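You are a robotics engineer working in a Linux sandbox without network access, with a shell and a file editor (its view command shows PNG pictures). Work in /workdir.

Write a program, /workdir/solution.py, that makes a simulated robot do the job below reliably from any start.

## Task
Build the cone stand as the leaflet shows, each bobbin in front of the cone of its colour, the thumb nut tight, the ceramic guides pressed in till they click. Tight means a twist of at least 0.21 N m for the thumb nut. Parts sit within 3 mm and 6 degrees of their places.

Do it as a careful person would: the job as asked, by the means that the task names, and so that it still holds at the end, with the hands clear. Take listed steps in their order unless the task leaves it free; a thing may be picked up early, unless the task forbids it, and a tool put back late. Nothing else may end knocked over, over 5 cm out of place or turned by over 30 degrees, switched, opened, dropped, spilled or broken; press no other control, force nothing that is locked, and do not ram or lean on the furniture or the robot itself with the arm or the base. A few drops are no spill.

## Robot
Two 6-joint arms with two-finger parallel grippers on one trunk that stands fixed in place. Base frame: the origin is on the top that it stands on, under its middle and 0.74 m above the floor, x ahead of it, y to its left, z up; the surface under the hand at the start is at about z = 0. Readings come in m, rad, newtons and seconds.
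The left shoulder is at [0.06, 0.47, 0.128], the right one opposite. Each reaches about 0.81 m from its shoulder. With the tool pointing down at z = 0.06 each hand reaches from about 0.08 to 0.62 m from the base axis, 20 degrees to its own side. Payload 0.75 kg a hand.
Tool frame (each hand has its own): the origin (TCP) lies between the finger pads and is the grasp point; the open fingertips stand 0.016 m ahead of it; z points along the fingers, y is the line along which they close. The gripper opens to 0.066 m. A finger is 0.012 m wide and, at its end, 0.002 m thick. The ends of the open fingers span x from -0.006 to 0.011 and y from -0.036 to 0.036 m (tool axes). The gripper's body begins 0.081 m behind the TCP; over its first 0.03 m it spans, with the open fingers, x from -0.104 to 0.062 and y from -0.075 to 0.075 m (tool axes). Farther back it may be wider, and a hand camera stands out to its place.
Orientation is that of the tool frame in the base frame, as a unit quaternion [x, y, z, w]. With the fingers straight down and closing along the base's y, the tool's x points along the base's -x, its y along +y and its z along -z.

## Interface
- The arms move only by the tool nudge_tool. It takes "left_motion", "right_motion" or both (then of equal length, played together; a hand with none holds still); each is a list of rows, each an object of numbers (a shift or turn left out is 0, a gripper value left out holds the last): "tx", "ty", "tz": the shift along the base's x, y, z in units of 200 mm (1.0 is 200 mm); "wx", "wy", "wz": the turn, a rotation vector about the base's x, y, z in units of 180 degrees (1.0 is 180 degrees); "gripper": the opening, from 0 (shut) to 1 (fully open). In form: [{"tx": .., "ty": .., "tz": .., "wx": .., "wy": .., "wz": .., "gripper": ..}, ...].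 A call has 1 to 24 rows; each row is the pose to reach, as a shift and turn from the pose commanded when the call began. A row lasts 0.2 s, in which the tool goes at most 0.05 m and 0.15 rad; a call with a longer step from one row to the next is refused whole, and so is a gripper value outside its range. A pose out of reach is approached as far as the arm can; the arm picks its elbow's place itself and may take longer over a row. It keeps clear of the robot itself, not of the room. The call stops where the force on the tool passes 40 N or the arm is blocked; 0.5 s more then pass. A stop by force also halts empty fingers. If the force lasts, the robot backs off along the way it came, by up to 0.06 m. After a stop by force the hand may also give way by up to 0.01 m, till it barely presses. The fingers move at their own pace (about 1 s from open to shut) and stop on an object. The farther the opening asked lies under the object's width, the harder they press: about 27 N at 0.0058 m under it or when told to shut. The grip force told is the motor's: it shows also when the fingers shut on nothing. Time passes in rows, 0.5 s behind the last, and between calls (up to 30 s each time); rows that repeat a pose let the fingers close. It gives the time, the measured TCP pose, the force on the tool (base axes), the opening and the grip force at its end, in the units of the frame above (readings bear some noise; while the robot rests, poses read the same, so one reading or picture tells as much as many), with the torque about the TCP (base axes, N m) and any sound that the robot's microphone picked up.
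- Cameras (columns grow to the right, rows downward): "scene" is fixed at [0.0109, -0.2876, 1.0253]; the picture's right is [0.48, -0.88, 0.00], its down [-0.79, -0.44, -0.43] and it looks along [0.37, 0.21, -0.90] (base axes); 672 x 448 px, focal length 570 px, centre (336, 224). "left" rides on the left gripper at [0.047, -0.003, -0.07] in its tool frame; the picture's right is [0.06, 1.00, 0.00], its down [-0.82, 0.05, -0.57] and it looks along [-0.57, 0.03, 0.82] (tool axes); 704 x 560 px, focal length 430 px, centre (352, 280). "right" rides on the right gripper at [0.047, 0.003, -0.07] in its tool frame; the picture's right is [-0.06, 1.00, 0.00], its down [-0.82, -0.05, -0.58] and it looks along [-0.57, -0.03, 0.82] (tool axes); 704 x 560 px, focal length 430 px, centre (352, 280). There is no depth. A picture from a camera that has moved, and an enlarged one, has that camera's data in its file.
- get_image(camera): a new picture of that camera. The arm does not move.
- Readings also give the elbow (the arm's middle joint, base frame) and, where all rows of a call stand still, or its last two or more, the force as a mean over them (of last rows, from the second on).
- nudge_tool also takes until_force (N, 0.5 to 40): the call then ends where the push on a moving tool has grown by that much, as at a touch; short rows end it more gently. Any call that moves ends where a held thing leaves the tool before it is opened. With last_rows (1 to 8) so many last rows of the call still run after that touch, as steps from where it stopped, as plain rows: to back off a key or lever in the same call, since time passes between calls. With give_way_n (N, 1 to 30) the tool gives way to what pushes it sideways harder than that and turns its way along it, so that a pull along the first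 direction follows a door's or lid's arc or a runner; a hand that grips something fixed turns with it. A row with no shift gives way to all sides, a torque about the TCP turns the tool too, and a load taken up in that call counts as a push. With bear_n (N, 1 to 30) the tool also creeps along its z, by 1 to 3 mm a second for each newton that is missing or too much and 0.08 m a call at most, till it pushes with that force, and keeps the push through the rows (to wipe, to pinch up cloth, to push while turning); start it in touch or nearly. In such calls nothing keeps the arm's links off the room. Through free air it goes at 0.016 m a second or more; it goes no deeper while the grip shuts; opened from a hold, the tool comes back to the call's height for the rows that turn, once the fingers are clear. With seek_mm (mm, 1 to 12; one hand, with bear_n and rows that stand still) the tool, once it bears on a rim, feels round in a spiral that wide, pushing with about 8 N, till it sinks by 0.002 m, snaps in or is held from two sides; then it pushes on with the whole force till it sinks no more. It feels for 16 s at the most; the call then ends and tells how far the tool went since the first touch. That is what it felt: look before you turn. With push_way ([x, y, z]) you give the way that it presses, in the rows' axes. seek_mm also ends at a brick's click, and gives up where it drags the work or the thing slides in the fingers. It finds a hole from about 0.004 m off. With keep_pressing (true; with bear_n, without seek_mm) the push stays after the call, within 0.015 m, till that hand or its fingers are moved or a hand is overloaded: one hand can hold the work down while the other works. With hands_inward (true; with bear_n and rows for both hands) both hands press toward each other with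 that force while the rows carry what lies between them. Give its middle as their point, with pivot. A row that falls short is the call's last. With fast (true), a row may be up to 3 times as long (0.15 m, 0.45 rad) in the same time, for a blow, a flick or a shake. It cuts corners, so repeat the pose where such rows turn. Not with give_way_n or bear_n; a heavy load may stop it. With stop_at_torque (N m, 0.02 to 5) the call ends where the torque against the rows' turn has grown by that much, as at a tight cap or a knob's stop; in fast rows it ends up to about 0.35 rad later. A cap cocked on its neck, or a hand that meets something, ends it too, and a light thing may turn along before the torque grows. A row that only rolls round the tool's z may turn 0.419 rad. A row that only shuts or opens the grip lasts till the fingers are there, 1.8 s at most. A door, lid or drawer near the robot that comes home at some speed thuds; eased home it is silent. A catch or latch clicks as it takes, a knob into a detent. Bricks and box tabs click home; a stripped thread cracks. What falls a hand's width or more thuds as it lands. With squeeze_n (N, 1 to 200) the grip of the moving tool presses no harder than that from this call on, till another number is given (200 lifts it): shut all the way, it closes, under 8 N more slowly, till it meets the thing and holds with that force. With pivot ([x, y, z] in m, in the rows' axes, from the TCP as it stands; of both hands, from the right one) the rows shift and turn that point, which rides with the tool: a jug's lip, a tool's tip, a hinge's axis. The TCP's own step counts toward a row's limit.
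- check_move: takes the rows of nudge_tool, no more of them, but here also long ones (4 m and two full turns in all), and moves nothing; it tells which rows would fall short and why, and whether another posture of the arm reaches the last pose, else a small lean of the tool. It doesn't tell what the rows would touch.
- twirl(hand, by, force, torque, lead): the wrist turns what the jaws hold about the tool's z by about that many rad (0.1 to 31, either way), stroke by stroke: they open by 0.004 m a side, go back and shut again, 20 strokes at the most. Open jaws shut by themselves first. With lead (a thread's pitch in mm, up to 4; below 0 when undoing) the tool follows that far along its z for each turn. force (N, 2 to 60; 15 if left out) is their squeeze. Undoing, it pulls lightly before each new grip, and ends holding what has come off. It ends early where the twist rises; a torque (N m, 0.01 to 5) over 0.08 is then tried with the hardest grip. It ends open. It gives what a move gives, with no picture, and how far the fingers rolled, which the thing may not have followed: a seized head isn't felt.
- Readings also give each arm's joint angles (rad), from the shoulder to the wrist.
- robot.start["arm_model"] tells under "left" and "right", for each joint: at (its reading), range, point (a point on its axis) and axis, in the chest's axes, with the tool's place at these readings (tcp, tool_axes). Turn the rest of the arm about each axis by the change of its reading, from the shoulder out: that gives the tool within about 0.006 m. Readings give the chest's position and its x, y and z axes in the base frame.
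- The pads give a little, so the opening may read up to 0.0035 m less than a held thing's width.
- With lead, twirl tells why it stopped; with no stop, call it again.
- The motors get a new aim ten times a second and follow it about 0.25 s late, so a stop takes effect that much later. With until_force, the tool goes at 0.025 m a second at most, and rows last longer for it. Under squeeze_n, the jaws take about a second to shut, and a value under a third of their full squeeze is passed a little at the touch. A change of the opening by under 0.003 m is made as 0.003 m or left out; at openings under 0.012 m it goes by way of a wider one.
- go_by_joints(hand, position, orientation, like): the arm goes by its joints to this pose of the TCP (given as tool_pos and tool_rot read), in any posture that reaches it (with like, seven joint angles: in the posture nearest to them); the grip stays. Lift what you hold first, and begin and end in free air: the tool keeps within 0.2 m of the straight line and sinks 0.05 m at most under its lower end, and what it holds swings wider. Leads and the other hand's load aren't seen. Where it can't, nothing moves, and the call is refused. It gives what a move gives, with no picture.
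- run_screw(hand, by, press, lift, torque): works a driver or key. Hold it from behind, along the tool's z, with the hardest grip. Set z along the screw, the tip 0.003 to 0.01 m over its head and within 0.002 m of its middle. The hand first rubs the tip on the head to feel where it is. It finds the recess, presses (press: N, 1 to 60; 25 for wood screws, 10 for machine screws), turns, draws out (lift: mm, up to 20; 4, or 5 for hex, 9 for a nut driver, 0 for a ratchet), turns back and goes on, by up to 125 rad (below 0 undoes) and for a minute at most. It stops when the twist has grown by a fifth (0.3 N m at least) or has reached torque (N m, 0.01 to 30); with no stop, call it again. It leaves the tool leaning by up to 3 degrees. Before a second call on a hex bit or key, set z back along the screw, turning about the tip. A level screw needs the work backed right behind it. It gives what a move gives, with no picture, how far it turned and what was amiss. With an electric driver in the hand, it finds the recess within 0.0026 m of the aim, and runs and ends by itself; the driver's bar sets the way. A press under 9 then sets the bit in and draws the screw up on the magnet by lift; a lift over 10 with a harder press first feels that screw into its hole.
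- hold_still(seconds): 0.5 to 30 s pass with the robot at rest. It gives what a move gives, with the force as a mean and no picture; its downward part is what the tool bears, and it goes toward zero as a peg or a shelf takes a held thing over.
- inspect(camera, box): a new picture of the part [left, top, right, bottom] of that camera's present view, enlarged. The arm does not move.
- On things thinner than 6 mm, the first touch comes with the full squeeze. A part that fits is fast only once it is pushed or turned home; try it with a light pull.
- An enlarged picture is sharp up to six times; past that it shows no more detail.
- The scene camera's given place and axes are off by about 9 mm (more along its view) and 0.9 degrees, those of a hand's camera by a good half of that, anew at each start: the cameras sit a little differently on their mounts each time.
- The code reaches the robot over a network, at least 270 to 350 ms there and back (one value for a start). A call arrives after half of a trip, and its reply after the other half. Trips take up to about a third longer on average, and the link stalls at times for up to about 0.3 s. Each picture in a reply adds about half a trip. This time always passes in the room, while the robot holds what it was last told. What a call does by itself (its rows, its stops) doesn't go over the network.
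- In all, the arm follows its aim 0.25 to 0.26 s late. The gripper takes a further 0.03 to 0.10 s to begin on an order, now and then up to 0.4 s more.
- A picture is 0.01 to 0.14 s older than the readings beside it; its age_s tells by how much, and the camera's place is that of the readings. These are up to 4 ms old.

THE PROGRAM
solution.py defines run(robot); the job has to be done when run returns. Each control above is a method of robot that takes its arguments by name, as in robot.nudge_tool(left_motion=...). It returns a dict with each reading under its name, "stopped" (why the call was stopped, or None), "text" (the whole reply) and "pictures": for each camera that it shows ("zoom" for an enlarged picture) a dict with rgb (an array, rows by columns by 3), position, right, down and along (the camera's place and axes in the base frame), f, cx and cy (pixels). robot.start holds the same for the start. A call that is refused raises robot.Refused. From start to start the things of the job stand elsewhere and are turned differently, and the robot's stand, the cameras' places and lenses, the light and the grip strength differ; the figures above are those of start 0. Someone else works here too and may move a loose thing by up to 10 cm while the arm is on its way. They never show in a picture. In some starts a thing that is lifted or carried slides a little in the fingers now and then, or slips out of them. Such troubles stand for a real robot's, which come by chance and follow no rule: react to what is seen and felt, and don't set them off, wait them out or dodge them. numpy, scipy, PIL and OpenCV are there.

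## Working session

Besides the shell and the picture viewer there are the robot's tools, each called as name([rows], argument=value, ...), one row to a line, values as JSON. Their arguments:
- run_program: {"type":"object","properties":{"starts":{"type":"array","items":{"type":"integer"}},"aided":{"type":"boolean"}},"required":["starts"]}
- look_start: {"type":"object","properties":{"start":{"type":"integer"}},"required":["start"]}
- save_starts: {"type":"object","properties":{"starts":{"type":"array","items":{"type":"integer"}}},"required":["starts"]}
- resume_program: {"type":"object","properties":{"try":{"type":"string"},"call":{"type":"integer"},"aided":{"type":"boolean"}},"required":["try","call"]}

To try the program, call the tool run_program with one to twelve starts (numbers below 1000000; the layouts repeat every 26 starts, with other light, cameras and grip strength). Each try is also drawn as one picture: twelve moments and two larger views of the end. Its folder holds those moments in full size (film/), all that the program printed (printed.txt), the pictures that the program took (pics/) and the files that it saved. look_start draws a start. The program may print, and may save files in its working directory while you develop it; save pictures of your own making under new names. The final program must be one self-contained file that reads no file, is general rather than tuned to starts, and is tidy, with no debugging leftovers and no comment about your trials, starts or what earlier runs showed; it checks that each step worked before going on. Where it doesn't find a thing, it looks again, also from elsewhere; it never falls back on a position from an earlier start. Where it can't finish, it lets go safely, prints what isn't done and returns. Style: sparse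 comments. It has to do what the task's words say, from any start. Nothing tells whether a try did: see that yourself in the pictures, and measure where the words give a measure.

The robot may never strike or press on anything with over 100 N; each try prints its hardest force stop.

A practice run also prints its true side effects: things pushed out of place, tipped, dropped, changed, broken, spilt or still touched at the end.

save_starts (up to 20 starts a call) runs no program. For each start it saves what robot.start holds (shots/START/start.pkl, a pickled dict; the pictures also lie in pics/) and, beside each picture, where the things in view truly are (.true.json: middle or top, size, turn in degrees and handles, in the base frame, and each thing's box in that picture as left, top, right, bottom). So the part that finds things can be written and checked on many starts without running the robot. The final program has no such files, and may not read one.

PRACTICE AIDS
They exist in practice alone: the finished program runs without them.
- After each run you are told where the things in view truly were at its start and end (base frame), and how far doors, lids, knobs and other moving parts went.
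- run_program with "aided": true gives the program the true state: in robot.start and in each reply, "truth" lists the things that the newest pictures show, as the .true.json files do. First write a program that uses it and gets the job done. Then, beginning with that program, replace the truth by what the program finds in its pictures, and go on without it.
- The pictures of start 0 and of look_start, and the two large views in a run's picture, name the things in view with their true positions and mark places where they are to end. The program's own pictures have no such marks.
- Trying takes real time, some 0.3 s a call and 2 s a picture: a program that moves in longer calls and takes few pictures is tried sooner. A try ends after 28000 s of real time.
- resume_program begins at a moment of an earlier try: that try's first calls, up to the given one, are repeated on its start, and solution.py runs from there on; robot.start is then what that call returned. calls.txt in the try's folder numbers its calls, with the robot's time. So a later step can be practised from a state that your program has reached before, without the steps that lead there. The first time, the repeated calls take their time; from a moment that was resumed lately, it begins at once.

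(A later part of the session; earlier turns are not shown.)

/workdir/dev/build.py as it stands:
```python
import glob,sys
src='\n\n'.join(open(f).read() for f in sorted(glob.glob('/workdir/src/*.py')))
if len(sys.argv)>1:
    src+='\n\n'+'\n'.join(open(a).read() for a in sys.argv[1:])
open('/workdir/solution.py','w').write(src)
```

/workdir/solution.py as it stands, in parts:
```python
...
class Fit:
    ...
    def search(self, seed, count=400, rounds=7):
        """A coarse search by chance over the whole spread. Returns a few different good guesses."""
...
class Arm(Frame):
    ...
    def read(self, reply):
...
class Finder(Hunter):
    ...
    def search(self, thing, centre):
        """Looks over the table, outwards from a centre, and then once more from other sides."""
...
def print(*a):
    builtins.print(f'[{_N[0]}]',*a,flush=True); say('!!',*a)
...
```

run_program(starts=[352,353,354,355,356,357,358,359,360,361,362,363])

```text
start 352: the program ran to its end; ended at 1244 s after 622 calls; force stops 0; side effects: none; picture: runs/062_start352/film.png
truly, at the start (base frame, m): cone stand base middle [0.31, -0.004, 0.021], turned 51.0 degrees; square mast middle [0.435, -0.35, 0.121], turned -90.0 degrees; spindle middle [0.345, 0.189, 0.062], turned 86.0 degrees; cone dish middle [0.356, 0.364, 0.015], turned 86.0 degrees; felt pad middle [0.267, 0.266, 0.02], turned 86.0 degrees; cone holder middle [0.272, 0.408, 0.027], turned 132.0 degrees; brown thread cone middle [0.435, 0.269, 0.05], turned 86.0 degrees; large brown bobbin middle [0.36, -0.365, 0.015], turned 90.0 degrees; spindle middle [0.425, 0.184, 0.062], turned 86.0 degrees; cone dish middle [0.35, 0.274, 0.015], turned 86.0 degrees; felt pad middle [0.263, 0.189, 0.02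], turned 86.0 degrees; cone holder middle [0.276, 0.332, 0.027], turned 86.0 degrees; blue thread cone middle [0.441, 0.359, 0.05], turned 86.0 degrees; large blue bobbin middle [0.36, -0.31, 0.015], turned 90.0 degrees; guide arm middle [0.285, -0.28, 0.022], turned -90.0 degrees; thick washer middle [0.43, -0.275, 0.019], turned 90.0 degrees
truly, at the end (base frame, m): cone stand base middle [0.213, -0.076, 0.021], turned 26.0 degrees; square mast middle [0.209, -0.067, 0.126], turned -62.0 degrees; spindle middle [0.148, -0.097, 0.067], turned 57.0 degrees; cone dish middle [0.27, -0.037, 0.037], turned -36.0 degrees; felt pad middle [0.269, -0.037, 0.039], turned -15.0 degrees; cone holder middle [0.27, -0.037, 0.06], turned 158.0 degrees; brown thread cone middle [0.148, -0.097, 0.083], turned -40.0 degrees; large brown bobbin middle [0.209, -0.128, 0.02], turned -6.0 degrees; spindle middle [0.27, -0.037, 0.067], turned 72.0 degrees; cone dish middle [0.148, -0.097, 0.037], turned -29.0 degrees; felt pad middle [0.148, -0.098, 0.039], turned -2.0 degrees; blue thread cone middle [0.27, -0.037, 0.083], turned -20.0 degrees; large blue bobbin middle [0.256, -0.105, 0.02], turned 136.0 degrees; guide arm middle [0.209, -0.067, 0.218], turned -153.0 degrees; thick washer middle [0.208, -0.067, 0.225], turned 114.0 degrees; thumb nut middle [0.209, -0.067, 0.236], turned 94.0 degrees
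[549] twist 0.36
[608] skew -2.0
[617] skew 0.2
[619] skew 0.2
[621] skew 0.1
[622] The cone stand is built.

start 353: the program ran to its end; ended at 1252 s after 655 calls; force stops 0; side effects: none; picture: runs/062_start353/film.png
truly, at the start (base frame, m): cone stand base middle [0.314, -0.116, 0.021], turned -23.0 degrees; square mast middle [0.453, -0.441, 0.121], turned -69.0 degrees; spindle middle [0.355, 0.09, 0.062], turned 90.0 degrees; cone dish middle [0.355, 0.265, 0.015], turned 90.0 degrees; felt pad middle [0.273, 0.162, 0.02], turned 90.0 degrees; cone holder middle [0.277, 0.285, 0.027], turned 90.0 degrees; brown thread cone middle [0.44, 0.175, 0.05], turned 90.0 degrees; large brown bobbin middle [0.397, -0.467, 0.015], turned 45.0 degrees; spindle middle [0.435, 0.09, 0.062], turned 90.0 degrees; cone dish middle [0.355, 0.175, 0.015], turned 90.0 degrees; felt pad middle [0.273, 0.084, 0.02], turned 90.0 degrees; cone holder middle [0.277, 0.228, 0.027], turned 90.0 degrees; blue thread cone middle [0.44, 0.265, 0.05], turned 90.0 degrees; large blue bobbin middle [0.369, -0.43, 0.015], turned 111.0 degrees; guide arm middle [0.288, -0.428, 0.022], turned -69.0 degrees; thick washer middle [0.422, -0.373, 0.019], turned 111.0 degrees
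truly, at the end (base frame, m): cone stand base middle [0.214, -0.073, 0.021], turned 10.0 degrees; square mast middle [0.212, -0.063, 0.126], turned 11.0 degrees; cone dish middle [0.279, -0.052, 0.037], turned 87.0 degrees; felt pad middle [0.279, -0.053, 0.039], turned 23.0 degrees; brown thread cone middle [0.145, -0.076, 0.083], turned 20.0 degrees; large brown bobbin middle [0.195, -0.122, 0.02], turned -123.0 degrees; spindle middle [0.279, -0.052, 0.067], turned 70.0 degrees; cone dish middle [0.144, -0.076, 0.037], turned 13.0 degrees; felt pad middle [0.145, -0.075, 0.039], turned 59.0 degrees; blue thread cone middle [0.278, -0.053, 0.083], turned 78.0 degrees; large blue bobbin middle [0.247, -0.113, 0.02], turned 137.0 degrees; guide arm middle [0.211, -0.063, 0.218], turned 9.0 degrees; thick washer middle [0.211, -0.063, 0.225], turned 165.0 degrees; thumb nut middle [0.212, -0.063, 0.236], turned 130.0 degrees; ceramic thread guide middle [0.279, -0.053, 0.224], turned 141.0 degrees; ceramic thread guide middle [0.144, -0.074, 0.224], turned 167.0 degrees
[575] twist 0.34
[641] skew -1.8
[650] skew -0.9
[652] skew -0.9
[654] skew -1.0
[655] The cone stand is built.

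start 354: the program ran to its end; ended at 1391 s after 674 calls; force stops 0; side effects: none; picture: runs/062_start354/film.png
truly, at the start (base frame, m): cone stand base middle [0.319, -0.08, 0.021], turned -156.0 degrees; square mast middle [0.429, -0.402, 0.121], turned -87.0 degrees; spindle middle [0.33, 0.126, 0.062], turned 81.0 degrees; cone dish middle [0.358, 0.299, 0.015], turned 81.0 degrees; felt pad middle [0.26, 0.21, 0.02], turned 81.0 degrees; cone holder middle [0.268, 0.369, 0.022], turned 106.0 degrees; brown thread cone middle [0.427, 0.197, 0.05], turned 81.0 degrees; large brown bobbin middle [0.355, -0.42, 0.015], turned 93.0 degrees; spindle middle [0.409, 0.114, 0.062], turned 81.0 degrees; cone dish middle [0.343, 0.21, 0.015], turned 81.0 degrees; felt pad middle [0.248, 0.133, 0.02], turned 81.0 degrees; cone holder middle [0.257, 0.277, 0.027], turned -132.0 degrees; blue thread cone middle [0.441, 0.286, 0.05], turned 81.0 degrees; large blue bobbin middle [0.336, -0.351, 0.015], turned 118.0 degrees; guide arm middle [0.276, -0.339, 0.022], turned -87.0 degrees; thick washer middle [0.421, -0.327, 0.019], turned 93.0 degrees
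truly, at the end (base frame, m): cone stand base middle [0.226, -0.061, 0.021], turned -158.0 degrees; square mast middle [0.23, -0.071, 0.126], turned 20.0 degrees; cone dish middle [0.167, -0.095, 0.037], turned -32.0 degrees; felt pad middle [0.167, -0.096, 0.039], turned -15.0 degrees; cone holder middle [0.167, -0.095, 0.06], turned -56.0 degrees; brown thread cone middle [0.294, -0.046, 0.083], turned 17.0 degrees; large brown bobbin middle [0.234, -0.01, 0.02], turned -167.0 degrees; spindle middle [0.167, -0.096, 0.067], turned 52.0 degrees; cone dish middle [0.294, -0.046, 0.037], turned -11.0 degrees; blue thread cone middle [0.168, -0.095, 0.083], turned 69.0 degrees; large blue bobbin middle [0.186, -0.029, 0.02], turned 179.0 degrees; guide arm middle [0.23, -0.071, 0.218], turned -158.0 degrees; thumb nut middle [0.23, -0.071, 0.236], turned 110.0 degrees; ceramic thread guide middle [0.167, -0.096, 0.224], turned 141.0 degrees; ceramic thread guide middle [0.293, -0.045, 0.224], turned 10.0 degrees; flannel middle [0.296, 0.495, 0.021], its own corners [[0.317, 0.484, 0.001], [0.221, 0.517, 0.001], [0.352, 0.422, 0.029], [0.426, 0.438, 0.005]], 25% lying open
[547] twist 0.34
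[558] the guide cannot be set down as it is held; trying again
[560] the guide cannot be set down as it is held; trying again
[662] skew 2.6
[671] skew 0.8
[673] skew 0.7
[674] The cone stand is built.

start 355: the program ran to its end; ended at 1337 s after 636 calls; force stops 0; side effects: none; picture: runs/062_start355/film.png
truly, at the start (base frame, m): cone stand base middle [0.313, -0.063, 0.021], turned -54.0 degrees; square mast middle [0.435, -0.4, 0.121], turned -90.0 degrees; spindle middle [0.355, 0.14, 0.062], turned 90.0 degrees; cone dish middle [0.355, 0.315, 0.015], turned 90.0 degrees; felt pad middle [0.273, 0.212, 0.02], turned 90.0 degrees; cone holder middle [0.277, 0.335, 0.027], turned 90.0 degrees; brown thread cone middle [0.44, 0.225, 0.05], turned 90.0 degrees; large brown bobbin middle [0.36, -0.415, 0.015], turned 90.0 degrees; spindle middle [0.435, 0.14, 0.062], turned 90.0 degrees; cone dish middle [0.355, 0.225, 0.015], turned 90.0 degrees; felt pad middle [0.273, 0.134, 0.02], turned 90.0 degrees; cone holder middle [0.296, 0.284, 0.027], turned 109.0 degrees; blue thread cone middle [0.44, 0.315, 0.05], turned 90.0 degrees; large blue bobbin middle [0.36, -0.36, 0.015], turned 90.0 degrees; guide arm middle [0.285, -0.33, 0.022], turned -90.0 degrees; thick washer middle [0.43, -0.325, 0.019], turned 90.0 degrees
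truly, at the end (base frame, m): cone stand base middle [0.207, -0.063, 0.021], turned -55.0 degrees; square mast middle [0.216, -0.057, 0.126], turned -52.0 degrees; cone dish middle [0.255, -0.113, 0.037], turned 110.0 degrees; brown thread cone middle [0.177, -0.003, 0.083], turned 39.0 degrees; large brown bobbin middle [0.155, -0.068, 0.02], turned 116.0 degrees; spindle middle [0.255, -0.113, 0.067], turned 12.0 degrees; cone dish middle [0.177, -0.002, 0.037], turned 48.0 degrees; felt pad middle [0.177, -0.002, 0.039], turned 69.0 degrees; blue thread cone middle [0.254, -0.112, 0.083], turned -48.0 degrees; large blue bobbin middle [0.186, -0.111, 0.02], turned 152.0 degrees; guide arm middle [0.216, -0.058, 0.218], turned -55.0 degrees; thick washer middle [0.216, -0.058, 0.225], turned 141.0 degrees; thumb nut middle [0.216, -0.058, 0.236], turned 122.0 degrees; ceramic thread guide middle [0.255, -0.113, 0.224], turned -48.0 degrees; ceramic thread guide middle [0.176, -0.002, 0.224], turned 76.0 degrees; flannel middle [0.296, 0.495, 0.021], its own corners [[0.317, 0.484, 0.001], [0.221, 0.517, 0.001], [0.352, 0.422, 0.029], [0.426, 0.438, 0.005]], 25% lying open
[290] >> nudge_tool stopped in row 5 (left hand): the held thing left the tool; the commanded p None
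[290] the cone slipped in the fingers; trying again
[543] twist 0.35
[622] skew -2.2
[631] skew -0.2
[633] skew 0.0
[635] skew 0.0
[636] The cone stand is built.

start 356: the program ran to its end; ended at 1213 s after 599 calls; force stops 0; side effects: none; picture: runs/062_start356/film.png
truly, at the start (base frame, m): cone stand base middle [0.363, -0.111, 0.021], turned 180.0 degrees; square mast middle [0.436, -0.39, 0.121], turned -79.0 degrees; spindle middle [0.316, 0.131, 0.062], turned 74.0 degrees; cone dish middle [0.363, 0.299, 0.015], turned 74.0 degrees; felt pad middle [0.256, 0.222, 0.02], turned 74.0 degrees; cone holder middle [0.293, 0.34, 0.027], turned 74.0 degrees; brown thread cone middle [0.42, 0.189, 0.05], turned 74.0 degrees; large brown bobbin middle [0.366, -0.42, 0.015], turned 101.0 degrees; spindle middle [0.393, 0.109, 0.062], turned 74.0 degrees; cone dish middle [0.339, 0.212, 0.015], turned 74.0 degrees; felt pad middle [0.235, 0.147, 0.02], turned 74.0 degrees; cone holder middle [0.278, 0.285, 0.027], turned 74.0 degrees; blue thread cone middle [0.445, 0.276, 0.05], turned 74.0 degrees; large blue bobbin middle [0.355, -0.366, 0.015], turned 101.0 degrees; guide arm middle [0.275, -0.351, 0.022], turned -79.0 degrees; thick washer middle [0.417, -0.318, 0.019], turned 101.0 degrees
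truly, at the end (base frame, m): cone stand base middle [0.231, -0.056, 0.021], turned -167.0 degrees; square mast middle [0.234, -0.066, 0.126], turned 13.0 degrees; cone dish middle [0.167, -0.081, 0.037], turned -45.0 degrees; brown thread cone middle [0.3, -0.051, 0.083], turned 6.0 degrees; spindle middle [0.167, -0.081, 0.067], turned 41.0 degrees; cone dish middle [0.299, -0.051, 0.037], turned -1.0 degrees; felt pad middle [0.299, -0.051, 0.039], turned 134.0 degrees; blue thread cone middle [0.168, -0.082, 0.083], turned 52.0 degrees; large blue bobbin middle [0.196, -0.018, 0.02], turned 151.0 degrees; guide arm middle [0.233, -0.066, 0.218], turned -166.0 degrees; thumb nut middle [0.234, -0.066, 0.236], turned 118.0 degrees; ceramic thread guide middle [0.167, -0.082, 0.224], turned -104.0 degrees; ceramic thread guide middle [0.299, -0.05, 0.224], turned -170.0 degrees; flannel middle [0.296, 0.495, 0.021], its own corners [[0.317, 0.485, 0.001], [0.221, 0.517, 0.001], [0.352, 0.422, 0.029], [0.426, 0.438, 0.005]], 25% lying open; mast parts board middle [0.34, -0.339, 0.02], turned -78.0 degrees; spindle parts board middle [0.339, 0.218, 0.016], turned -106.0 degrees
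[521] twist 0.32
[569] the base does not show where it should be; trying again
[596] skew 0.9
[598] skew 0.9
[599] The cone stand is built.

start 357: the program ran to its end; ended at 1495 s after 754 calls; force stops 0; side effects: none; picture: runs/062_start357/film.png
truly, at the start (base frame, m): cone stand base middle [0.325, -0.089, 0.021], turned -96.0 degrees; square mast middle [0.431, -0.433, 0.121], turned -85.0 degrees; spindle middle [0.355, 0.09, 0.062], turned 90.0 degrees; cone dish middle [0.355, 0.265, 0.015], turned 90.0 degrees; felt pad middle [0.273, 0.162, 0.02], turned 90.0 degrees; cone holder middle [0.253, 0.334, 0.011], turned -179.0 degrees; brown thread cone middle [0.44, 0.175, 0.05], turned 90.0 degrees; large brown bobbin middle [0.358, -0.455, 0.015], turned 95.0 degrees; spindle middle [0.435, 0.09, 0.062], turned 90.0 degrees; cone dish middle [0.355, 0.175, 0.015], turned 90.0 degrees; felt pad middle [0.273, 0.084, 0.02], turned 90.0 degrees; cone holder middle [0.277, 0.228, 0.027], turned 90.0 degrees; blue thread cone middle [0.44, 0.265, 0.05], turned 90.0 degrees; large blue bobbin middle [0.353, -0.4, 0.015], turned 95.0 degrees; guide arm middle [0.276, -0.377, 0.022], turned -85.0 degrees; thick washer middle [0.419, -0.358, 0.019], turned 95.0 degrees
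truly, at the end (base frame, m): cone stand base middle [0.172, -0.062, 0.021], turned -78.0 degrees; square mast middle [0.182, -0.06, 0.126], turned 14.0 degrees; cone dish middle [0.196, -0.126, 0.037], turned 113.0 degrees; cone holder middle [0.196, -0.126, 0.06], turned -30.0 degrees; brown thread cone middle [0.169, 0.007, 0.083], turned 46.0 degrees; large brown bobbin middle [0.123, -0.046, 0.02], turned 148.0 degrees; spindle middle [0.196, -0.126, 0.067], turned 30.0 degrees; cone dish middle [0.168, 0.007, 0.037], turned 46.0 degrees; felt pad middle [0.168, 0.006, 0.039], turned 80.0 degrees; blue thread cone middle [0.197, -0.127, 0.083], turned -34.0 degrees; large blue bobbin middle [0.134, -0.096, 0.02], turned 161.0 degrees; guide arm middle [0.182, -0.06, 0.218], turned -78.0 degrees; thumb nut middle [0.182, -0.06, 0.236], turned 120.0 degrees; ceramic thread guide middle [0.196, -0.126, 0.224], turned 135.0 degrees; ceramic thread guide middle [0.168, 0.007, 0.224], turned 87.0 degrees; flannel middle [0.296, 0.446, 0.017], its own corners [[0.317, 0.435, 0.001], [0.221, 0.467, 0.001], [0.353, 0.374, 0.027], [0.426, 0.388, 0.005]], 26% lying open
[306] the left arm cannot reach [ 0.199 -0.127  0.148]; trying again
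[308] the felt cannot be set down as it is held; trying again
[674] twist 0.32
[740] skew -2.1
[749] skew 0.0
[751] skew 0.0
[753] skew -0.0
[754] The cone stand is built.

start 358: the program ran to its end; ended at 1397 s after 676 calls; force stops 0; side effects: none; picture: runs/062_start358/film.png
truly, at the start (base frame, m): cone stand base middle [0.394, -0.05, 0.021], turned -57.0 degrees; square mast middle [0.464, -0.4, 0.121], turned -84.0 degrees; spindle middle [0.347, 0.156, 0.062], turned 85.0 degrees; cone dish middle [0.362, 0.33, 0.015], turned 85.0 degrees; felt pad middle [0.272, 0.235, 0.02], turned 85.0 degrees; cone holder middle [0.286, 0.357, 0.027], turned 85.0 degrees; brown thread cone middle [0.439, 0.233, 0.05], turned 85.0 degrees; large brown bobbin middle [0.391, -0.422, 0.015], turned 96.0 degrees; spindle middle [0.427, 0.149, 0.062], turned 85.0 degrees; cone dish middle [0.355, 0.24, 0.015], turned 85.0 degrees; felt pad middle [0.265, 0.157, 0.02], turned 85.0 degrees; cone holder middle [0.281, 0.3, 0.027], turned 85.0 degrees; blue thread cone middle [0.447, 0.323, 0.05], turned 85.0 degrees; large blue bobbin middle [0.386, -0.368, 0.015], turned 96.0 degrees; guide arm middle [0.308, -0.346, 0.022], turned -84.0 degrees; thick washer middle [0.452, -0.326, 0.019], turned 96.0 degrees
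truly, at the end (base frame, m): cone stand base middle [0.231, -0.082, 0.021], turned -15.0 degrees; square mast middle [0.233, -0.072, 0.126], turned -15.0 degrees; cone dish middle [0.299, -0.09, 0.037], turned 81.0 degrees; brown thread cone middle [0.167, -0.055, 0.083], turned 31.0 degrees; large brown bobbin middle [0.194, -0.119, 0.02], turned -61.0 degrees; spindle middle [0.299, -0.09, 0.067], turned 26.0 degrees; cone dish middle [0.167, -0.055, 0.037], turned -13.0 degrees; blue thread cone middle [0.299, -0.092, 0.083], turned 82.0 degrees; large blue bobbin middle [0.244, -0.132, 0.02], turned 31.0 degrees; guide arm middle [0.233, -0.072, 0.218], turned 165.0 degrees; thick washer middle [0.233, -0.071, 0.225], turned 108.0 degrees; thumb nut middle [0.233, -0.072, 0.236], turned 109.0 degrees; ceramic thread guide middle [0.299, -0.09, 0.224], turned -166.0 degrees; ceramic thread guide middle [0.167, -0.054, 0.224], turned 142.0 degrees; flannel middle [0.296, 0.495, 0.021], its own corners [[0.317, 0.484, 0.001], [0.221, 0.517, 0.001], [0.352, 0.422, 0.029], [0.426, 0.438, 0.005]], 25% lying open; mast parts board middle [0.375, -0.339, 0.02], turned -84.0 degrees
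[597] twist 0.34
[669] skew -0.9
[671] skew -0.7
[673] skew -0.7
[675] skew -0.7
[676] The cone stand is built.

start 359: the program ran to its end; ended at 1275 s after 609 calls; force stops 0; side effects: none; picture: runs/062_start359/film.png
truly, at the start (base frame, m): cone stand base middle [0.33, -0.055, 0.021], turned 112.0 degrees; square mast middle [0.44, -0.412, 0.121], turned -89.0 degrees; spindle middle [0.355, 0.14, 0.062], turned 90.0 degrees; cone dish middle [0.355, 0.315, 0.015], turned 90.0 degrees; felt pad middle [0.273, 0.212, 0.02], turned 90.0 degrees; cone holder middle [0.277, 0.335, 0.027], turned 90.0 degrees; brown thread cone middle [0.44, 0.225, 0.05], turned 90.0 degrees; large brown bobbin middle [0.374, -0.403, 0.015], turned 177.0 degrees; spindle middle [0.435, 0.14, 0.062], turned 90.0 degrees; cone dish middle [0.355, 0.225, 0.015], turned 90.0 degrees; felt pad middle [0.273, 0.134, 0.02], turned 90.0 degrees; cone holder middle [0.277, 0.278, 0.027], turned 90.0 degrees; blue thread cone middle [0.431, 0.354, 0.05], turned -158.0 degrees; large blue bobbin middle [0.377, -0.36, 0.015], turned 114.0 degrees; guide arm middle [0.288, -0.345, 0.022], turned -89.0 degrees; thick washer middle [0.433, -0.337, 0.019], turned 91.0 degrees
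truly, at the end (base frame, m): cone stand base middle [0.212, -0.047, 0.021], turned 116.0 degrees; square mast middle [0.204, -0.052, 0.126], turned -64.0 degrees; cone dish middle [0.173, 0.009, 0.037], turned 28.0 degrees; felt pad middle [0.173, 0.01, 0.039], turned 55.0 degrees; brown thread cone middle [0.233, -0.113, 0.083], turned 87.0 degrees; large brown bobbin middle [0.264, -0.051, 0.02], turned -58.0 degrees; spindle middle [0.174, 0.01, 0.067], turned 56.0 degrees; cone dish middle [0.233, -0.113, 0.037], turned -18.0 degrees; felt pad middle [0.233, -0.112, 0.039], turned 105.0 degrees; blue thread cone middle [0.174, 0.01, 0.083], turned 155.0 degrees; large blue bobbin middle [0.241, -0.004, 0.02], turned 168.0 degrees; guide arm middle [0.203, -0.051, 0.218], turned -65.0 degrees; thick washer middle [0.204, -0.051, 0.225], turned 163.0 degrees; thumb nut middle [0.203, -0.052, 0.236], turned 77.0 degrees; ceramic thread guide middle [0.174, 0.01, 0.224], turned 180.0 degrees; ceramic thread guide middle [0.232, -0.113, 0.224], turned 138.0 degrees
[540] twist 0.35
[604] skew -0.4
[606] skew -0.4
[608] skew -0.6
[609] The cone stand is built.

start 360: the program ran to its end; ended at 1353 s after 645 calls; force stops 0; side effects: none; picture: runs/062_start360/film.png
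truly, at the start (base frame, m): cone stand base middle [0.324, 0.0, 0.021], turned -162.0 degrees; square mast middle [0.438, -0.343, 0.121], turned -85.0 degrees; spindle middle [0.355, 0.19, 0.062], turned 90.0 degrees; cone dish middle [0.355, 0.365, 0.015], turned 90.0 degrees; felt pad middle [0.273, 0.262, 0.02], turned 90.0 degrees; cone holder middle [0.203, 0.398, 0.011], turned 103.0 degrees; brown thread cone middle [0.44, 0.275, 0.05], turned 90.0 degrees; large brown bobbin middle [0.364, -0.364, 0.015], turned 95.0 degrees; spindle middle [0.435, 0.19, 0.062], turned 90.0 degrees; cone dish middle [0.355, 0.275, 0.015], turned 90.0 degrees; felt pad middle [0.273, 0.184, 0.02], turned 90.0 degrees; cone holder middle [0.291, 0.339, 0.027], turned 92.0 degrees; blue thread cone middle [0.44, 0.365, 0.05], turned 90.0 degrees; large blue bobbin middle [0.36, -0.309, 0.015], turned 95.0 degrees; guide arm middle [0.282, -0.286, 0.022], turned -85.0 degrees; thick washer middle [0.426, -0.268, 0.019], turned 95.0 degrees
truly, at the end (base frame, m): cone stand base middle [0.219, -0.062, 0.021], turned -165.0 degrees; cone dish middle [0.155, -0.088, 0.037], turned 95.0 degrees; cone holder middle [0.155, -0.088, 0.06], turned 121.0 degrees; brown thread cone middle [0.287, -0.053, 0.083], turned 22.0 degrees; large brown bobbin middle [0.233, -0.012, 0.02], turned -159.0 degrees; spindle middle [0.156, -0.089, 0.067], turned 45.0 degrees; cone dish middle [0.287, -0.053, 0.037], turned -17.0 degrees; blue thread cone middle [0.156, -0.089, 0.083], turned -30.0 degrees; large blue bobbin middle [0.183, -0.025, 0.02], turned 143.0 degrees; guide arm middle [0.222, -0.071, 0.218], turned -166.0 degrees; thick washer middle [0.222, -0.071, 0.225], turned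 123.0 degrees; thumb nut middle [0.222, -0.071, 0.236], turned 154.0 degrees; ceramic thread guide middle [0.156, -0.088, 0.224], turned 83.0 degrees; ceramic thread guide middle [0.288, -0.054, 0.224], turned -161.0 degrees; flannel middle [0.296, 0.545, 0.021], its own corners [[0.317, 0.534, 0.001], [0.221, 0.567, 0.001], [0.352, 0.472, 0.029], [0.426, 0.488, 0.005]], 25% lying open; mast parts board middle [0.351, -0.282, 0.02], turned -85.0 degrees
[561] twist 0.29
[640] skew -0.4
[642] skew -0.5
[642] skew -0.5
[642] skew -0.5
[644] skew -0.4
[645] The cone stand is built.

start 361: the program ran to its end; ended at 1281 s after 623 calls; force stops 0; side effects: none; picture: runs/062_start361/film.png
truly, at the start (base frame, m): cone stand base middle [0.314, -0.057, 0.021], turned -46.0 degrees; square mast middle [0.435, -0.4, 0.121], turned -90.0 degrees; spindle middle [0.355, 0.14, 0.062], turned 90.0 degrees; cone dish middle [0.355, 0.315, 0.015], turned 90.0 degrees; felt pad middle [0.273, 0.212, 0.02], turned 90.0 degrees; cone holder middle [0.277, 0.335, 0.027], turned 90.0 degrees; brown thread cone middle [0.44, 0.225, 0.05], turned 90.0 degrees; large brown bobbin middle [0.36, -0.415, 0.015], turned 90.0 degrees; spindle middle [0.435, 0.14, 0.062], turned 90.0 degrees; cone dish middle [0.355, 0.225, 0.015], turned 90.0 degrees; felt pad middle [0.273, 0.134, 0.02], turned 90.0 degrees; cone holder middle [0.258, 0.275, 0.027], turned -38.0 degrees; blue thread cone middle [0.44, 0.315, 0.05], turned 90.0 degrees; large blue bobbin middle [0.36, -0.36, 0.015], turned 90.0 degrees; guide arm middle [0.285, -0.33, 0.022], turned -90.0 degrees; thick washer middle [0.43, -0.325, 0.019], turned 90.0 degrees
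truly, at the end (base frame, m): cone stand base middle [0.229, -0.083, 0.021], turned -8.0 degrees; square mast middle [0.23, -0.073, 0.126], turned -8.0 degrees; cone dish middle [0.298, -0.083, 0.037], turned 77.0 degrees; felt pad middle [0.298, -0.083, 0.039], turned 33.0 degrees; brown thread cone middle [0.163, -0.062, 0.083], turned 44.0 degrees; large brown bobbin middle [0.197, -0.124, 0.02], turned -175.0 degrees; spindle middle [0.298, -0.083, 0.067], turned 82.0 degrees; cone dish middle [0.163, -0.063, 0.037], turned -5.0 degrees; felt pad middle [0.163, -0.063, 0.039], turned 58.0 degrees; blue thread cone middle [0.298, -0.083, 0.083], turned 7.0 degrees; large blue bobbin middle [0.248, -0.131, 0.02], turned 40.0 degrees; guide arm middle [0.23, -0.073, 0.218], turned 172.0 degrees; thick washer middle [0.23, -0.073, 0.225], turned 50.0 degrees; thumb nut middle [0.23, -0.073, 0.236], turned 98.0 degrees; ceramic thread guide middle [0.298, -0.082, 0.224], turned 51.0 degrees; ceramic thread guide middle [0.163, -0.063, 0.224], turned 127.0 degrees
[327] >> nudge_tool stopped in row 5 (left hand): the held thing left the tool; the commanded p None
[327] the cone slipped in the fingers; trying again
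[547] twist 0.33
[615] skew -0.1
[617] skew 0.1
[619] skew 0.2
[622] skew 0.2
[623] The cone stand is built.

start 362: the program ran to its end; ended at 1504 s after 734 calls; force stops 0; side effects: none; picture: runs/062_start362/film.png
truly, at the start (base frame, m): cone stand base middle [0.362, -0.157, 0.021], turned 160.0 degrees; square mast middle [0.466, -0.477, 0.121], turned -86.0 degrees; spindle middle [0.355, 0.04, 0.062], turned 90.0 degrees; cone dish middle [0.355, 0.215, 0.015], turned 90.0 degrees; felt pad middle [0.273, 0.112, 0.02], turned 90.0 degrees; cone holder middle [0.277, 0.235, 0.027], turned 90.0 degrees; brown thread cone middle [0.44, 0.125, 0.05], turned 90.0 degrees; large brown bobbin middle [0.392, -0.498, 0.015], turned 94.0 degrees; spindle middle [0.435, 0.04, 0.062], turned 90.0 degrees; cone dish middle [0.355, 0.125, 0.015], turned 90.0 degrees; felt pad middle [0.273, 0.034, 0.02], turned 90.0 degrees; cone holder middle [0.204, 0.243, 0.011], turned -113.0 degrees; blue thread cone middle [0.44, 0.215, 0.05], turned 90.0 degrees; large blue bobbin middle [0.388, -0.443, 0.015], turned 94.0 degrees; guide arm middle [0.311, -0.419, 0.022], turned -86.0 degrees; thick washer middle [0.455, -0.403, 0.019], turned 94.0 degrees
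truly, at the end (base frame, m): cone stand base middle [0.223, -0.078, 0.021], turned 174.0 degrees; square mast middle [0.222, -0.088, 0.126], turned -4.0 degrees; cone dish middle [0.155, -0.082, 0.037], turned -42.0 degrees; felt pad middle [0.155, -0.081, 0.039], turned 119.0 degrees; brown thread cone middle [0.29, -0.096, 0.083], turned -27.0 degrees; large brown bobbin middle [0.254, -0.036, 0.02], turned 85.0 degrees; spindle middle [0.155, -0.082, 0.067], turned 58.0 degrees; cone dish middle [0.29, -0.095, 0.037], turned -12.0 degrees; felt pad middle [0.289, -0.095, 0.039], turned 56.0 degrees; blue thread cone middle [0.155, -0.082, 0.083], turned 10.0 degrees; large blue bobbin middle [0.202, -0.031, 0.02], turned 160.0 degrees; guide arm middle [0.222, -0.089, 0.218], turned 174.0 degrees; thick washer middle [0.222, -0.089, 0.225], turned 40.0 degrees; thumb nut middle [0.222, -0.088, 0.236], turned 97.0 degrees; ceramic thread guide middle [0.29, -0.095, 0.224], turned -101.0 degrees; ceramic thread guide middle [0.155, -0.082, 0.224], turned -25.0 degrees
[187] the spindle does not go in; trying again
[602] twist 0.35
[642] >> nudge_tool stopped in row 17 (right hand): the held thing left the tool; the commanded None
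[642] the guide slipped in the fingers; trying again
[721] skew -1.9
[731] skew 0.2
[733] skew 0.2
[734] The cone stand is built.

start 363: the program ran to its end; ended at 1239 s after 616 calls; force stops 0; side effects: none; picture: runs/062_start363/film.png
truly, at the start (base frame, m): cone stand base middle [0.385, -0.152, 0.021], turned -175.0 degrees; square mast middle [0.433, -0.504, 0.121], turned -87.0 degrees; spindle middle [0.347, 0.049, 0.062], turned 87.0 degrees; cone dish middle [0.357, 0.224, 0.015], turned 87.0 degrees; felt pad middle [0.27, 0.126, 0.02], turned 87.0 degrees; cone holder middle [0.29, 0.233, 0.027], turned -101.0 degrees; brown thread cone middle [0.437, 0.129, 0.05], turned 87.0 degrees; large brown bobbin middle [0.359, -0.522, 0.015], turned 93.0 degrees; spindle middle [0.427, 0.045, 0.062], turned 87.0 degrees; cone dish middle [0.352, 0.134, 0.015], turned 87.0 degrees; felt pad middle [0.265, 0.048, 0.02], turned 87.0 degrees; cone holder middle [0.277, 0.191, 0.027], turned 87.0 degrees; blue thread cone middle [0.442, 0.219, 0.05], turned 87.0 degrees; large blue bobbin middle [0.356, -0.467, 0.015], turned 93.0 degrees; guide arm middle [0.28, -0.441, 0.022], turned -87.0 degrees; thick washer middle [0.424, -0.429, 0.019], turned 93.0 degrees
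truly, at the end (base frame, m): cone stand base middle [0.219, -0.06, 0.021], turned 176.0 degrees; square mast middle [0.218, -0.07, 0.126], turned -4.0 degrees; cone dish middle [0.15, -0.065, 0.037], turned -14.0 degrees; cone holder middle [0.151, -0.065, 0.06], turned -90.0 degrees; brown thread cone middle [0.286, -0.076, 0.083], turned 13.0 degrees; spindle middle [0.15, -0.065, 0.067], turned 58.0 degrees; cone dish middle [0.286, -0.075, 0.037], turned -14.0 degrees; felt pad middle [0.286, -0.075, 0.039], turned 41.0 degrees; cone holder middle [0.286, -0.076, 0.06], turned 105.0 degrees; blue thread cone middle [0.151, -0.065, 0.083], turned 37.0 degrees; large blue bobbin middle [0.196, -0.014, 0.02], turned 145.0 degrees; guide arm middle [0.218, -0.071, 0.218], turned 176.0 degrees; thick washer middle [0.218, -0.07, 0.225], turned 155.0 degrees; thumb nut middle [0.218, -0.07, 0.236], turned 99.0 degrees; ceramic thread guide middle [0.15, -0.066, 0.224], turned 146.0 degrees; ceramic thread guide middle [0.286, -0.075, 0.224], turned 125.0 degrees
[110] the fingers do not get round the spindle; trying again
[527] twist 0.32
[611] skew 0.7
[613] skew 0.7
[615] skew 0.7
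[616] The cone stand is built.
```

```bash
cd /workdir; show(){ awk -v a=$2 -v b=$3 '{ if (match($0,/^ *\[?[0-9]+[] ]/)) { s=substr($0,RSTART,RLENGTH); gsub(/[^0-9]/,"",s); n=s+0 } if (n>=a && n<=b) print }' runs/062_start$1/log.txt | cut -c1-140 | uniq; echo ------; }; show 354 548 575; show 357 296 312; show 363 103 118; show 362 640 662 | grep -v "go miss"
```

```text
  [550] track 0.82 z1.5 0.2s righ90 guid58 guid69
    off [  74.1  258.2 -199.1] tilt 90.5
plan guide right Seat tilt 60 take -177 at [ 317. -307.   17.] 1.1s
  [553] track 0.79 z2.7 0.1s righ82 guid64 guid84
      554 go miss [ 0.1 -0.2  1.2] [ 0.2 -0.3 -0.1] F [-1.  0.  3.] 25.4
  [555] track 0.79 z1.2 0.1s righ80 guid70 guid85
      556 go miss [ 0.  -0.5 -0.2] [-0.  -0.1 -0.2] F [-1. -1.  2.] 25.4
  557 grip 14.3
!! the guide cannot be set down as it is held; trying again
  559 grip 14.3
!! the guide cannot be set down as it is held; trying again
  561 grip 14.3
  [564] track 0.75 z1.7 0.1s base79 righ68 guid65 guid81
      565 go miss [-1.1 -0.4 -1.6] [ 0.2  0.2 -0.1] F [0. 2. 2.] 14.3
      566 go miss [-0.6  0.8  0.6] [ 0.2 -0.   0.2] F [-1. -3.  2.] 14.3
  567 grip 21.4
  [571] track 0.83 z3.3 0.6s base86 left89 righ85 guid55 guid74 dish84 dish87 felt43 cone84 cone60
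    off [  65.2  113.6 -207.4] tilt 90.7
plan guide right Spot tilt -90 take 54 at [ 269. -177.    8.] 9.1s
  [573] track 0.77 z1.4 0.2s base60 righ88 guid77 dish83 dish64 cone58
      574 go miss [ 0.2 -0.2 -0.1] [-0.4  0.1  0.2] F [-0. -0.  1.] 30.1
  [575] track 0.81 z1.2 0.1s base67 righ87 guid82 dish81
------
      296 go miss [-0.1 -0.1  0.7] [ 0.  -0.1  0.2] F [-1. -0.  0.] 63.0
  297 grip 43.5
  [300] track 0.79 z2.9 0.2s base92 righ92 mast56 guid68 nut51 spin77 dish74 felt78
      301 go miss [-0.6 -0.6 -0.2] [ 0.1  0.1 -0.1] F [ 0. -2. -2.] 41.0
  [302] track 0.81 z1.2 0.2s base91 righ90 mast75 guid73 spin72 dish85 felt71
    off [-0.2 -0.4 86.4] tilt 0.2
    off [-1.2 -1.1 82.2] tilt 0.5
    off [-2.5 -1.9 79.9] tilt 0.9
  [306] recheck moved felt [-1.11 -0.2   0.6 ] [  1.52 -21.87  -0.12] score 0.71
  [306] track 0.76 z0.8 0.4s base83 righ85 mast73 guid67 guid58 dish80 felt69 MISS spindle 0.28
!! the left arm cannot reach [ 0.199 -0.127  0.148]; trying again
  307 grip 41.0
!! the felt cannot be set down as it is held; trying again
  309 grip 41.0
  [312] recheck moved felt [-0.62 -0.14  0.53] [  1.4  -19.12   3.67] score 0.60
  [312] track 0.73 z1.3 0.1s base81 left83 dish87 felt73 felt61
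------
  [105] track 0.85 z2.6 0.5s base88 left92 bobb74 spin83 spin78 dish91 dish92 felt86 cone75 cone74
    off [ -52.3 -129.2   -4.5] tilt 0.0
plan spindle left Seat tilt 23 take -58 at [352.  50.  62.] 0.1s
  [107] track 0.88 z1.5 0.2s base87 left95 spin86 spin84
      108 go miss [-0.7 -0.1 -1.3] [-0.1  0.2 -0.1] F [ 3. -6. -1.] 24.5
  [109] track 0.87 z1.0 0.2s base87 left95 spin82 spin88
      110 go miss [-0.4  1.1  5.5] [-0.6 -0.3 -0.3] F [-2.  2.  1.] 24.5
!! the fingers do not get round the spindle; trying again
  111 grip 30.6
  [114] track 0.87 z1.2 0.3s base89 left95 bobb80 spin81 spin76 dish93 dish93 felt86 cone79 cone73
    off [ -52.4 -129.3   -4.6] tilt 0.0
plan spindle left Seat tilt 23 take -30 at [352.  50.  62.] 0.2s
  [116] track 0.89 z0.9 0.2s base96 left92 spin81 spin74 cone94
      117 go miss [-0.3 -1.5 -0.3] [-0.  0. -0.] F [ 0. -1.  2.] 24.1
      118 go miss [ 0.1 -0.6 -1.1] [-0.   0.2 -0.1] F [ 4. -7.  0.] 24.1
------
  640 grip 14.3
!! >> nudge_tool stopped in row 17 (right hand): the held thing left the tool; the commanded None
!! the guide slipped in the fingers; trying again
  643 grip 0.0
  644 grip 24.1
  [647] track 0.87 z0.7 0.2s righ88
   [648] trials guide n0 0.0s []
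   [648] try_part guide at [ 377. -333.   20.] 1.6s
   [649] trials guide n0 0.0s []
   [649] try_part guide at [ 383. -385.   20.] 1.3s
   [650] trials guide n0 0.0s []
   [650] try_part guide at [ 451. -399.   20.] 2.0s
  [650] not found guide
  [652] track 0.90 z0.7 0.3s left91 righ90
   [653] trials guide n0 0.0s []
   [653] try_part guide at [ 377. -339.   20.] 2.2s
   [654] trials guide n0 0.0s []
   [654] try_part guide at [ 299. -389.   20.] 1.8s
  [654] not found guide
  [656] track 0.85 z1.2 0.3s base63 righ86
   [657] trials guide n0 0.0s []
   [657] try_part guide at [ 377. -333.   20.] 1.5s
   [658] trials guide n1 0.4s [(np.float64(0.33), 90), (np.float64(0.22), 90)]
   [658] trials guide n0 0.0s []
   [658] try_part guide at [ 319. -389.   20.] 3.2s
   [659] trials guide n0 0.0s []
   [659] try_part guide at [ 383. -385.   20.] 1.6s
  [659] not found guide
  [661] track 0.91 z0.7 0.3s left90 righ91
   [662] trials guide n0 0.0s []
   [662] try_part guide at [ 453. -399.   20.] 2.2s
------
```

```bash
cd /workdir; show(){ awk -v a=$2 -v b=$3 '{ if (match($0,/^ *\[?[0-9]+[] ]/)) { s=substr($0,RSTART,RLENGTH); gsub(/[^0-9]/,"",s); n=s+0 } if (n>=a && n<=b) print }' runs/062_start$1/log.txt | cut -c1-140 | uniq; echo ------; }; show 362 630 640;  show 362 662 700 | grep -v "go miss\|trials\|try_part"; show 356 562 580 | grep -v "go miss"; sed -n 636,645p runs/062_start362/calls.txt | cut -c1-200; cat src/e_arm.py | sed -n 190,246p
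```

```text
630 >> nudge_tool None snap
      630 go miss [ 2.1 -0.7  9.8] [ 1.1 -1.   0.1] F [ 3.  4. 15.] 0.0
      631 go miss [-0.1  0.2  0.4] [ 0.3 -0.1  0.1] F [-3. -4. -4.] 0.0
== checkpoint guide1 call 632 cpu 201 09:53:57
  [634] track 0.82 z1.4 0.2s righ89 guid57
    off [-243.7  285.3 -195.4] tilt 89.7
plan guide right Spot tilt -90 take 9 at [ 356. -391.   17.] 10.6s
  [636] track 0.82 z1.6 0.1s righ87 guid75
      637 go miss [-0.7 -0.2  0.3] [-0.1  0.3  0.2] F [2. 0. 2.] 30.0
  [638] track 0.84 z1.2 0.1s righ88 guid79
      639 go miss [-0.3  0.2 -0.6] [-0.   0.1 -0.1] F [2. 0. 2.] 30.0
  640 grip 14.3
!! >> nudge_tool stopped in row 17 (right hand): the held thing left the tool; the commanded None
!! the guide slipped in the fingers; trying again
------
  [664] not found guide
  [666] track 0.88 z0.4 0.2s righ89
  [669] not found guide
  [671] track 0.89 z1.3 0.4s righ90
  [672] not found guide
  [674] track 0.78 z1.3 0.4s base65 left87 righ84
  [675] FOUND guide [ 317. -163.    9.] tilt 90 white
    off [-166.7   71.1 -205.9] tilt 90.3
plan guide right Spot tilt 90 take 46 at [ 317. -163.    9.] 12.4s
  [677] track 0.70 z2.6 0.4s base63 left82 guid68 dish72 felt74 cone53
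  [679] track 0.68 z1.6 0.3s base61 left74 guid69 dish76 felt61 cone44
  681 grip 13.2
  [684] track 0.78 z4.1 0.4s base89 righ91 guid62 dish92
  687 grip 22.1
  [690] track 0.78 z2.4 0.7s base71 left89 righ74 bobb61 guid55 dish74 dish83 felt69 cone84
    off [-120.7   83.6 -206.9] tilt 89.5
plan guide right Seat tilt 60 take -37 at [ 271. -180.    8.] 0.5s
  [692] track 0.82 z1.1 0.2s base79 guid77 dish89
  [694] track 0.78 z1.3 0.1s base63 guid79 dish67
  696 grip 14.3
  [700] track 0.77 z2.6 0.2s guid88 nut72 guid63
------
  [563] track 0.82 z2.9 0.3s base83 left94 guid78 guid80 spin60 cone81
  [565] track 0.80 z1.5 0.2s base75 left95 guid71 nut71 guid65 spin66 cone92
    off [ 0.3  0.4 10.1] tilt 0.7
    off [ 0.5 -1.1  3.1] tilt 0.5
  [569] track 0.76 z2.3 1.3s left90 nut42 guid65 spin63 dish60 cone90 MISS guide arm 0.33 MISS base 0.20 MISS bobbin -0.04
!! the base does not show where it should be; trying again
  570 grip 14.6
  [573] track 0.80 z3.0 0.6s base72 left91 mast87 guid78 wash79 nut74 guid78 dish67 dish91 felt64 cone85
  [576] track 0.73 z2.4 0.1s base71 guid62 guid67
  [578] track 0.77 z1.4 0.1s base82 guid69 guid69
    off [ 0.3  1.4 12.2] tilt 0.7
    off [-0.5 -0.8  2.7] tilt 0.9
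------
636 1280.3 s get_image
637 1282.2 s nudge_tool
638 1282.5 s get_image
639 1284.6 s nudge_tool
640 1286.2 s nudge_tool
641 1288.0 s nudge_tool
642 1295.4 s nudge_tool
643 1296.6 s nudge_tool
644 1298.0 s nudge_tool
645 1299.8 s nudge_tool
    def hide_fingers(self, view):
        mask = np.zeros((view.h, view.w), np.uint8)
        for side in (-1, 1):
            uv = view.project(apply(self.fingers.T, finger_points(FINGER_OUTLINE, self.opening, side) * MM))
            cv2.fillPoly(mask, [np.rint(uv).astype(np.int32)], 1)
            cv2.polylines(mask, [np.rint(uv).astype(np.int32)], True, 1, int(3 + view.f / 70))
        view.blocked = mask > 0
        return view

    def send(self, aims, grip=None, **options):
        """Plays joint aims as rows. Returns why it stopped, or None."""
        poses, last = [], self.command
        for q in aims:
            T = self.fk(q)
            d = gap(T, last)
            n = int(max(1, np.ceil(norm(d[:3]) / 0.049), np.ceil(norm(d[3:]) / 0.147)))
            poses += [shifted(last, d * i / n) for i in range(1, n + 1)]
            last = T
        while poses:
            rows = []
            for T in poses[:24]:
                d = gap(T, self.command)
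                if rows and norm(d[3:]) > 2.9:
                    break
                rows.append(dict(zip(('tx', 'ty', 'tz', 'wx', 'wy', 'wz'), map(float, np.r_[d[:3] / 0.2, d[3:] / np.pi]))))
                if grip is not None:
                    rows[-1]['gripper'] = float(np.clip(grip / self.FULL, 0, 1))
            stopped = self.play(rows, poses[len(rows) - 1], **options)
            poses = poses[len(rows):]
            if stopped:
                return stopped
        return None

    def play(self, rows, command, **options):
        try:
            reply = self.robot.nudge_tool(**{self.name + '_motion': rows}, **options)
        except self.robot.Refused as refusal:
            raise Trouble(f'a move of the {self.name} arm was refused: {refusal}')
        self.read(reply)
        self.command, self.parked = command, False
        if reply['stopped']:
            self.command = self.fk(self.q)
            self.lag.restart()
        return reply['stopped']

    def swing(self, q):
        """Lets the robot find its own way by the joints."""
        T = self.fk(q)
        try:
            self.read(self.robot.go_by_joints(hand=self.name, position=T[:3, 3].tolist(), like=np.insert(q, 2, 0).tolist(),
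                                              orientation=Rotation.from_matrix(T[:3, :3]).as_quat().tolist()))
        except self.robot.Refused as refusal:
            raise Trouble(f'the {self.name} arm is stuck: {refusal}')
        self.command = self.fk(self.q)
        self.lag.restart()

    def grip(self, opening, **options):
```

```bash
cd /workdir; python3 dev/build.py; python3 - <<'E'
import ast,re,collections
src=open('solution.py').read(); tree=ast.parse(src)
names=collections.Counter(re.findall(r'[A-Za-z_]\w*',src))
for n in ast.walk(tree):
    if isinstance(n,(ast.FunctionDef,ast.ClassDef)) and names[n.name]<2 and not n.name.startswith('__'): print('unused def',n.name)
    if isinstance(n,(ast.Import,ast.ImportFrom)):
        for a in n.names:
            if names[(a.asname or a.name).split('.')[0]]<2: print('unused import',a.name)
    if isinstance(n,ast.Assign):
        for t in n.targets:
            for x in ast.walk(t):
                k=x.id if isinstance(x,ast.Name) else x.attr if isinstance(x,ast.Attribute) else None
                if k and names[k]<2: print('unused var',k,n.lineno)
    if isinstance(n,ast.FunctionDef):
        used=collections.Counter(x.id for x in ast.walk(n) if isinstance(x,ast.Name) and isinstance(x.ctx,ast.Load))
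        for a in n.args.args:
            if a.arg not in used and a.arg!='self': print('unused arg',n.name,a.arg)
        for x in ast.walk(n):
            if isinstance(x,ast.Name) and isinstance(x.ctx,ast.Store) and x.id not in used and x.id!='_': print('unused local',n.name,x.id)
L=src.split('\n'); print(len(L),max(map(len,L)),sum(len(l)>130 for l in L))
print([ (i+1,l.strip()[:110]) for i,l in enumerate(L) if re.search(r'open\(|pickle|truth|print\(|import ',l)])
E
grep -n "#" solution.py | grep -v "# -----" | cut -c1-170; head -16 solution.py
```

```text
unused arg edges eye
unused def on_level
2679 142 11
[(2, 'import math'), (3, 'from itertools import islice, product, takewhile'), (5, 'import cv2'), (6, 'import numpy as np'), (7, 'from scipy.ndimage import map_coordinates'), (8, 'from scipy.spatial.transform import Rotation'), (1734, "print(f'{lost} as yet')"), (2303, "print(f'{trouble}; trying again')"), (2420, "print(f'{trouble}; trying again')"), (2457, 'print(trouble)'), (2520, "print(f'{trouble}; trying again')"), (2566, "print(f'{trouble}; trying again')"), (2606, "print(f'{trouble}; trying again')"), (2665, 'print(trouble)'), (2675, "print(f'Stopped: {trouble}')"), (2678, "print('Not done: ' + '; '.join(undone) if undone else 'The cone stand is built.')")]
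354:# Where each part belongs on its tray: kind, x, y, height of its foot, turn in degrees.
363:# Log colours beside the trays' wood: brightness, red less green, blue less green.
375:# The tilts, in degrees, at which a loose thing can rest.
378:# Too slender to stand free: how deep each stands in its block.
380:# How far either way to try the heading of a large thing.
384:# How a part is held: height of the fingertips on it, its width there, and the turn after which it repeats (0: round).
400:# One finger in tool axes, y counted outwards from its tip's inner face.
1553:            return False  # the leaflet's lower margin looks like a lying rod
2127:                seat = seat.moved(1.5 * MM * unit(tipped))  # a lightly held ring tips up on the side where it meets the peg
2315:# Per kind, in the leaflet's order: parent, places on it, height of the foot, entry and drop.
2337:    # -- the base
2424:    # -- the thumb nut
2525:    # -- the guides
2612:    # -- step by step
"""Builds the cone stand with two arms, steering by model fits in the hand cameras."""
import math
from itertools import islice, product, takewhile

import cv2
import numpy as np
from scipy.ndimage import map_coordinates
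from scipy.spatial.transform import Rotation

MM = 1e-3
DEG = np.pi / 180
EX, EY, EZ = np.eye(3)


# ---------------------------------------------------------------- poses
```

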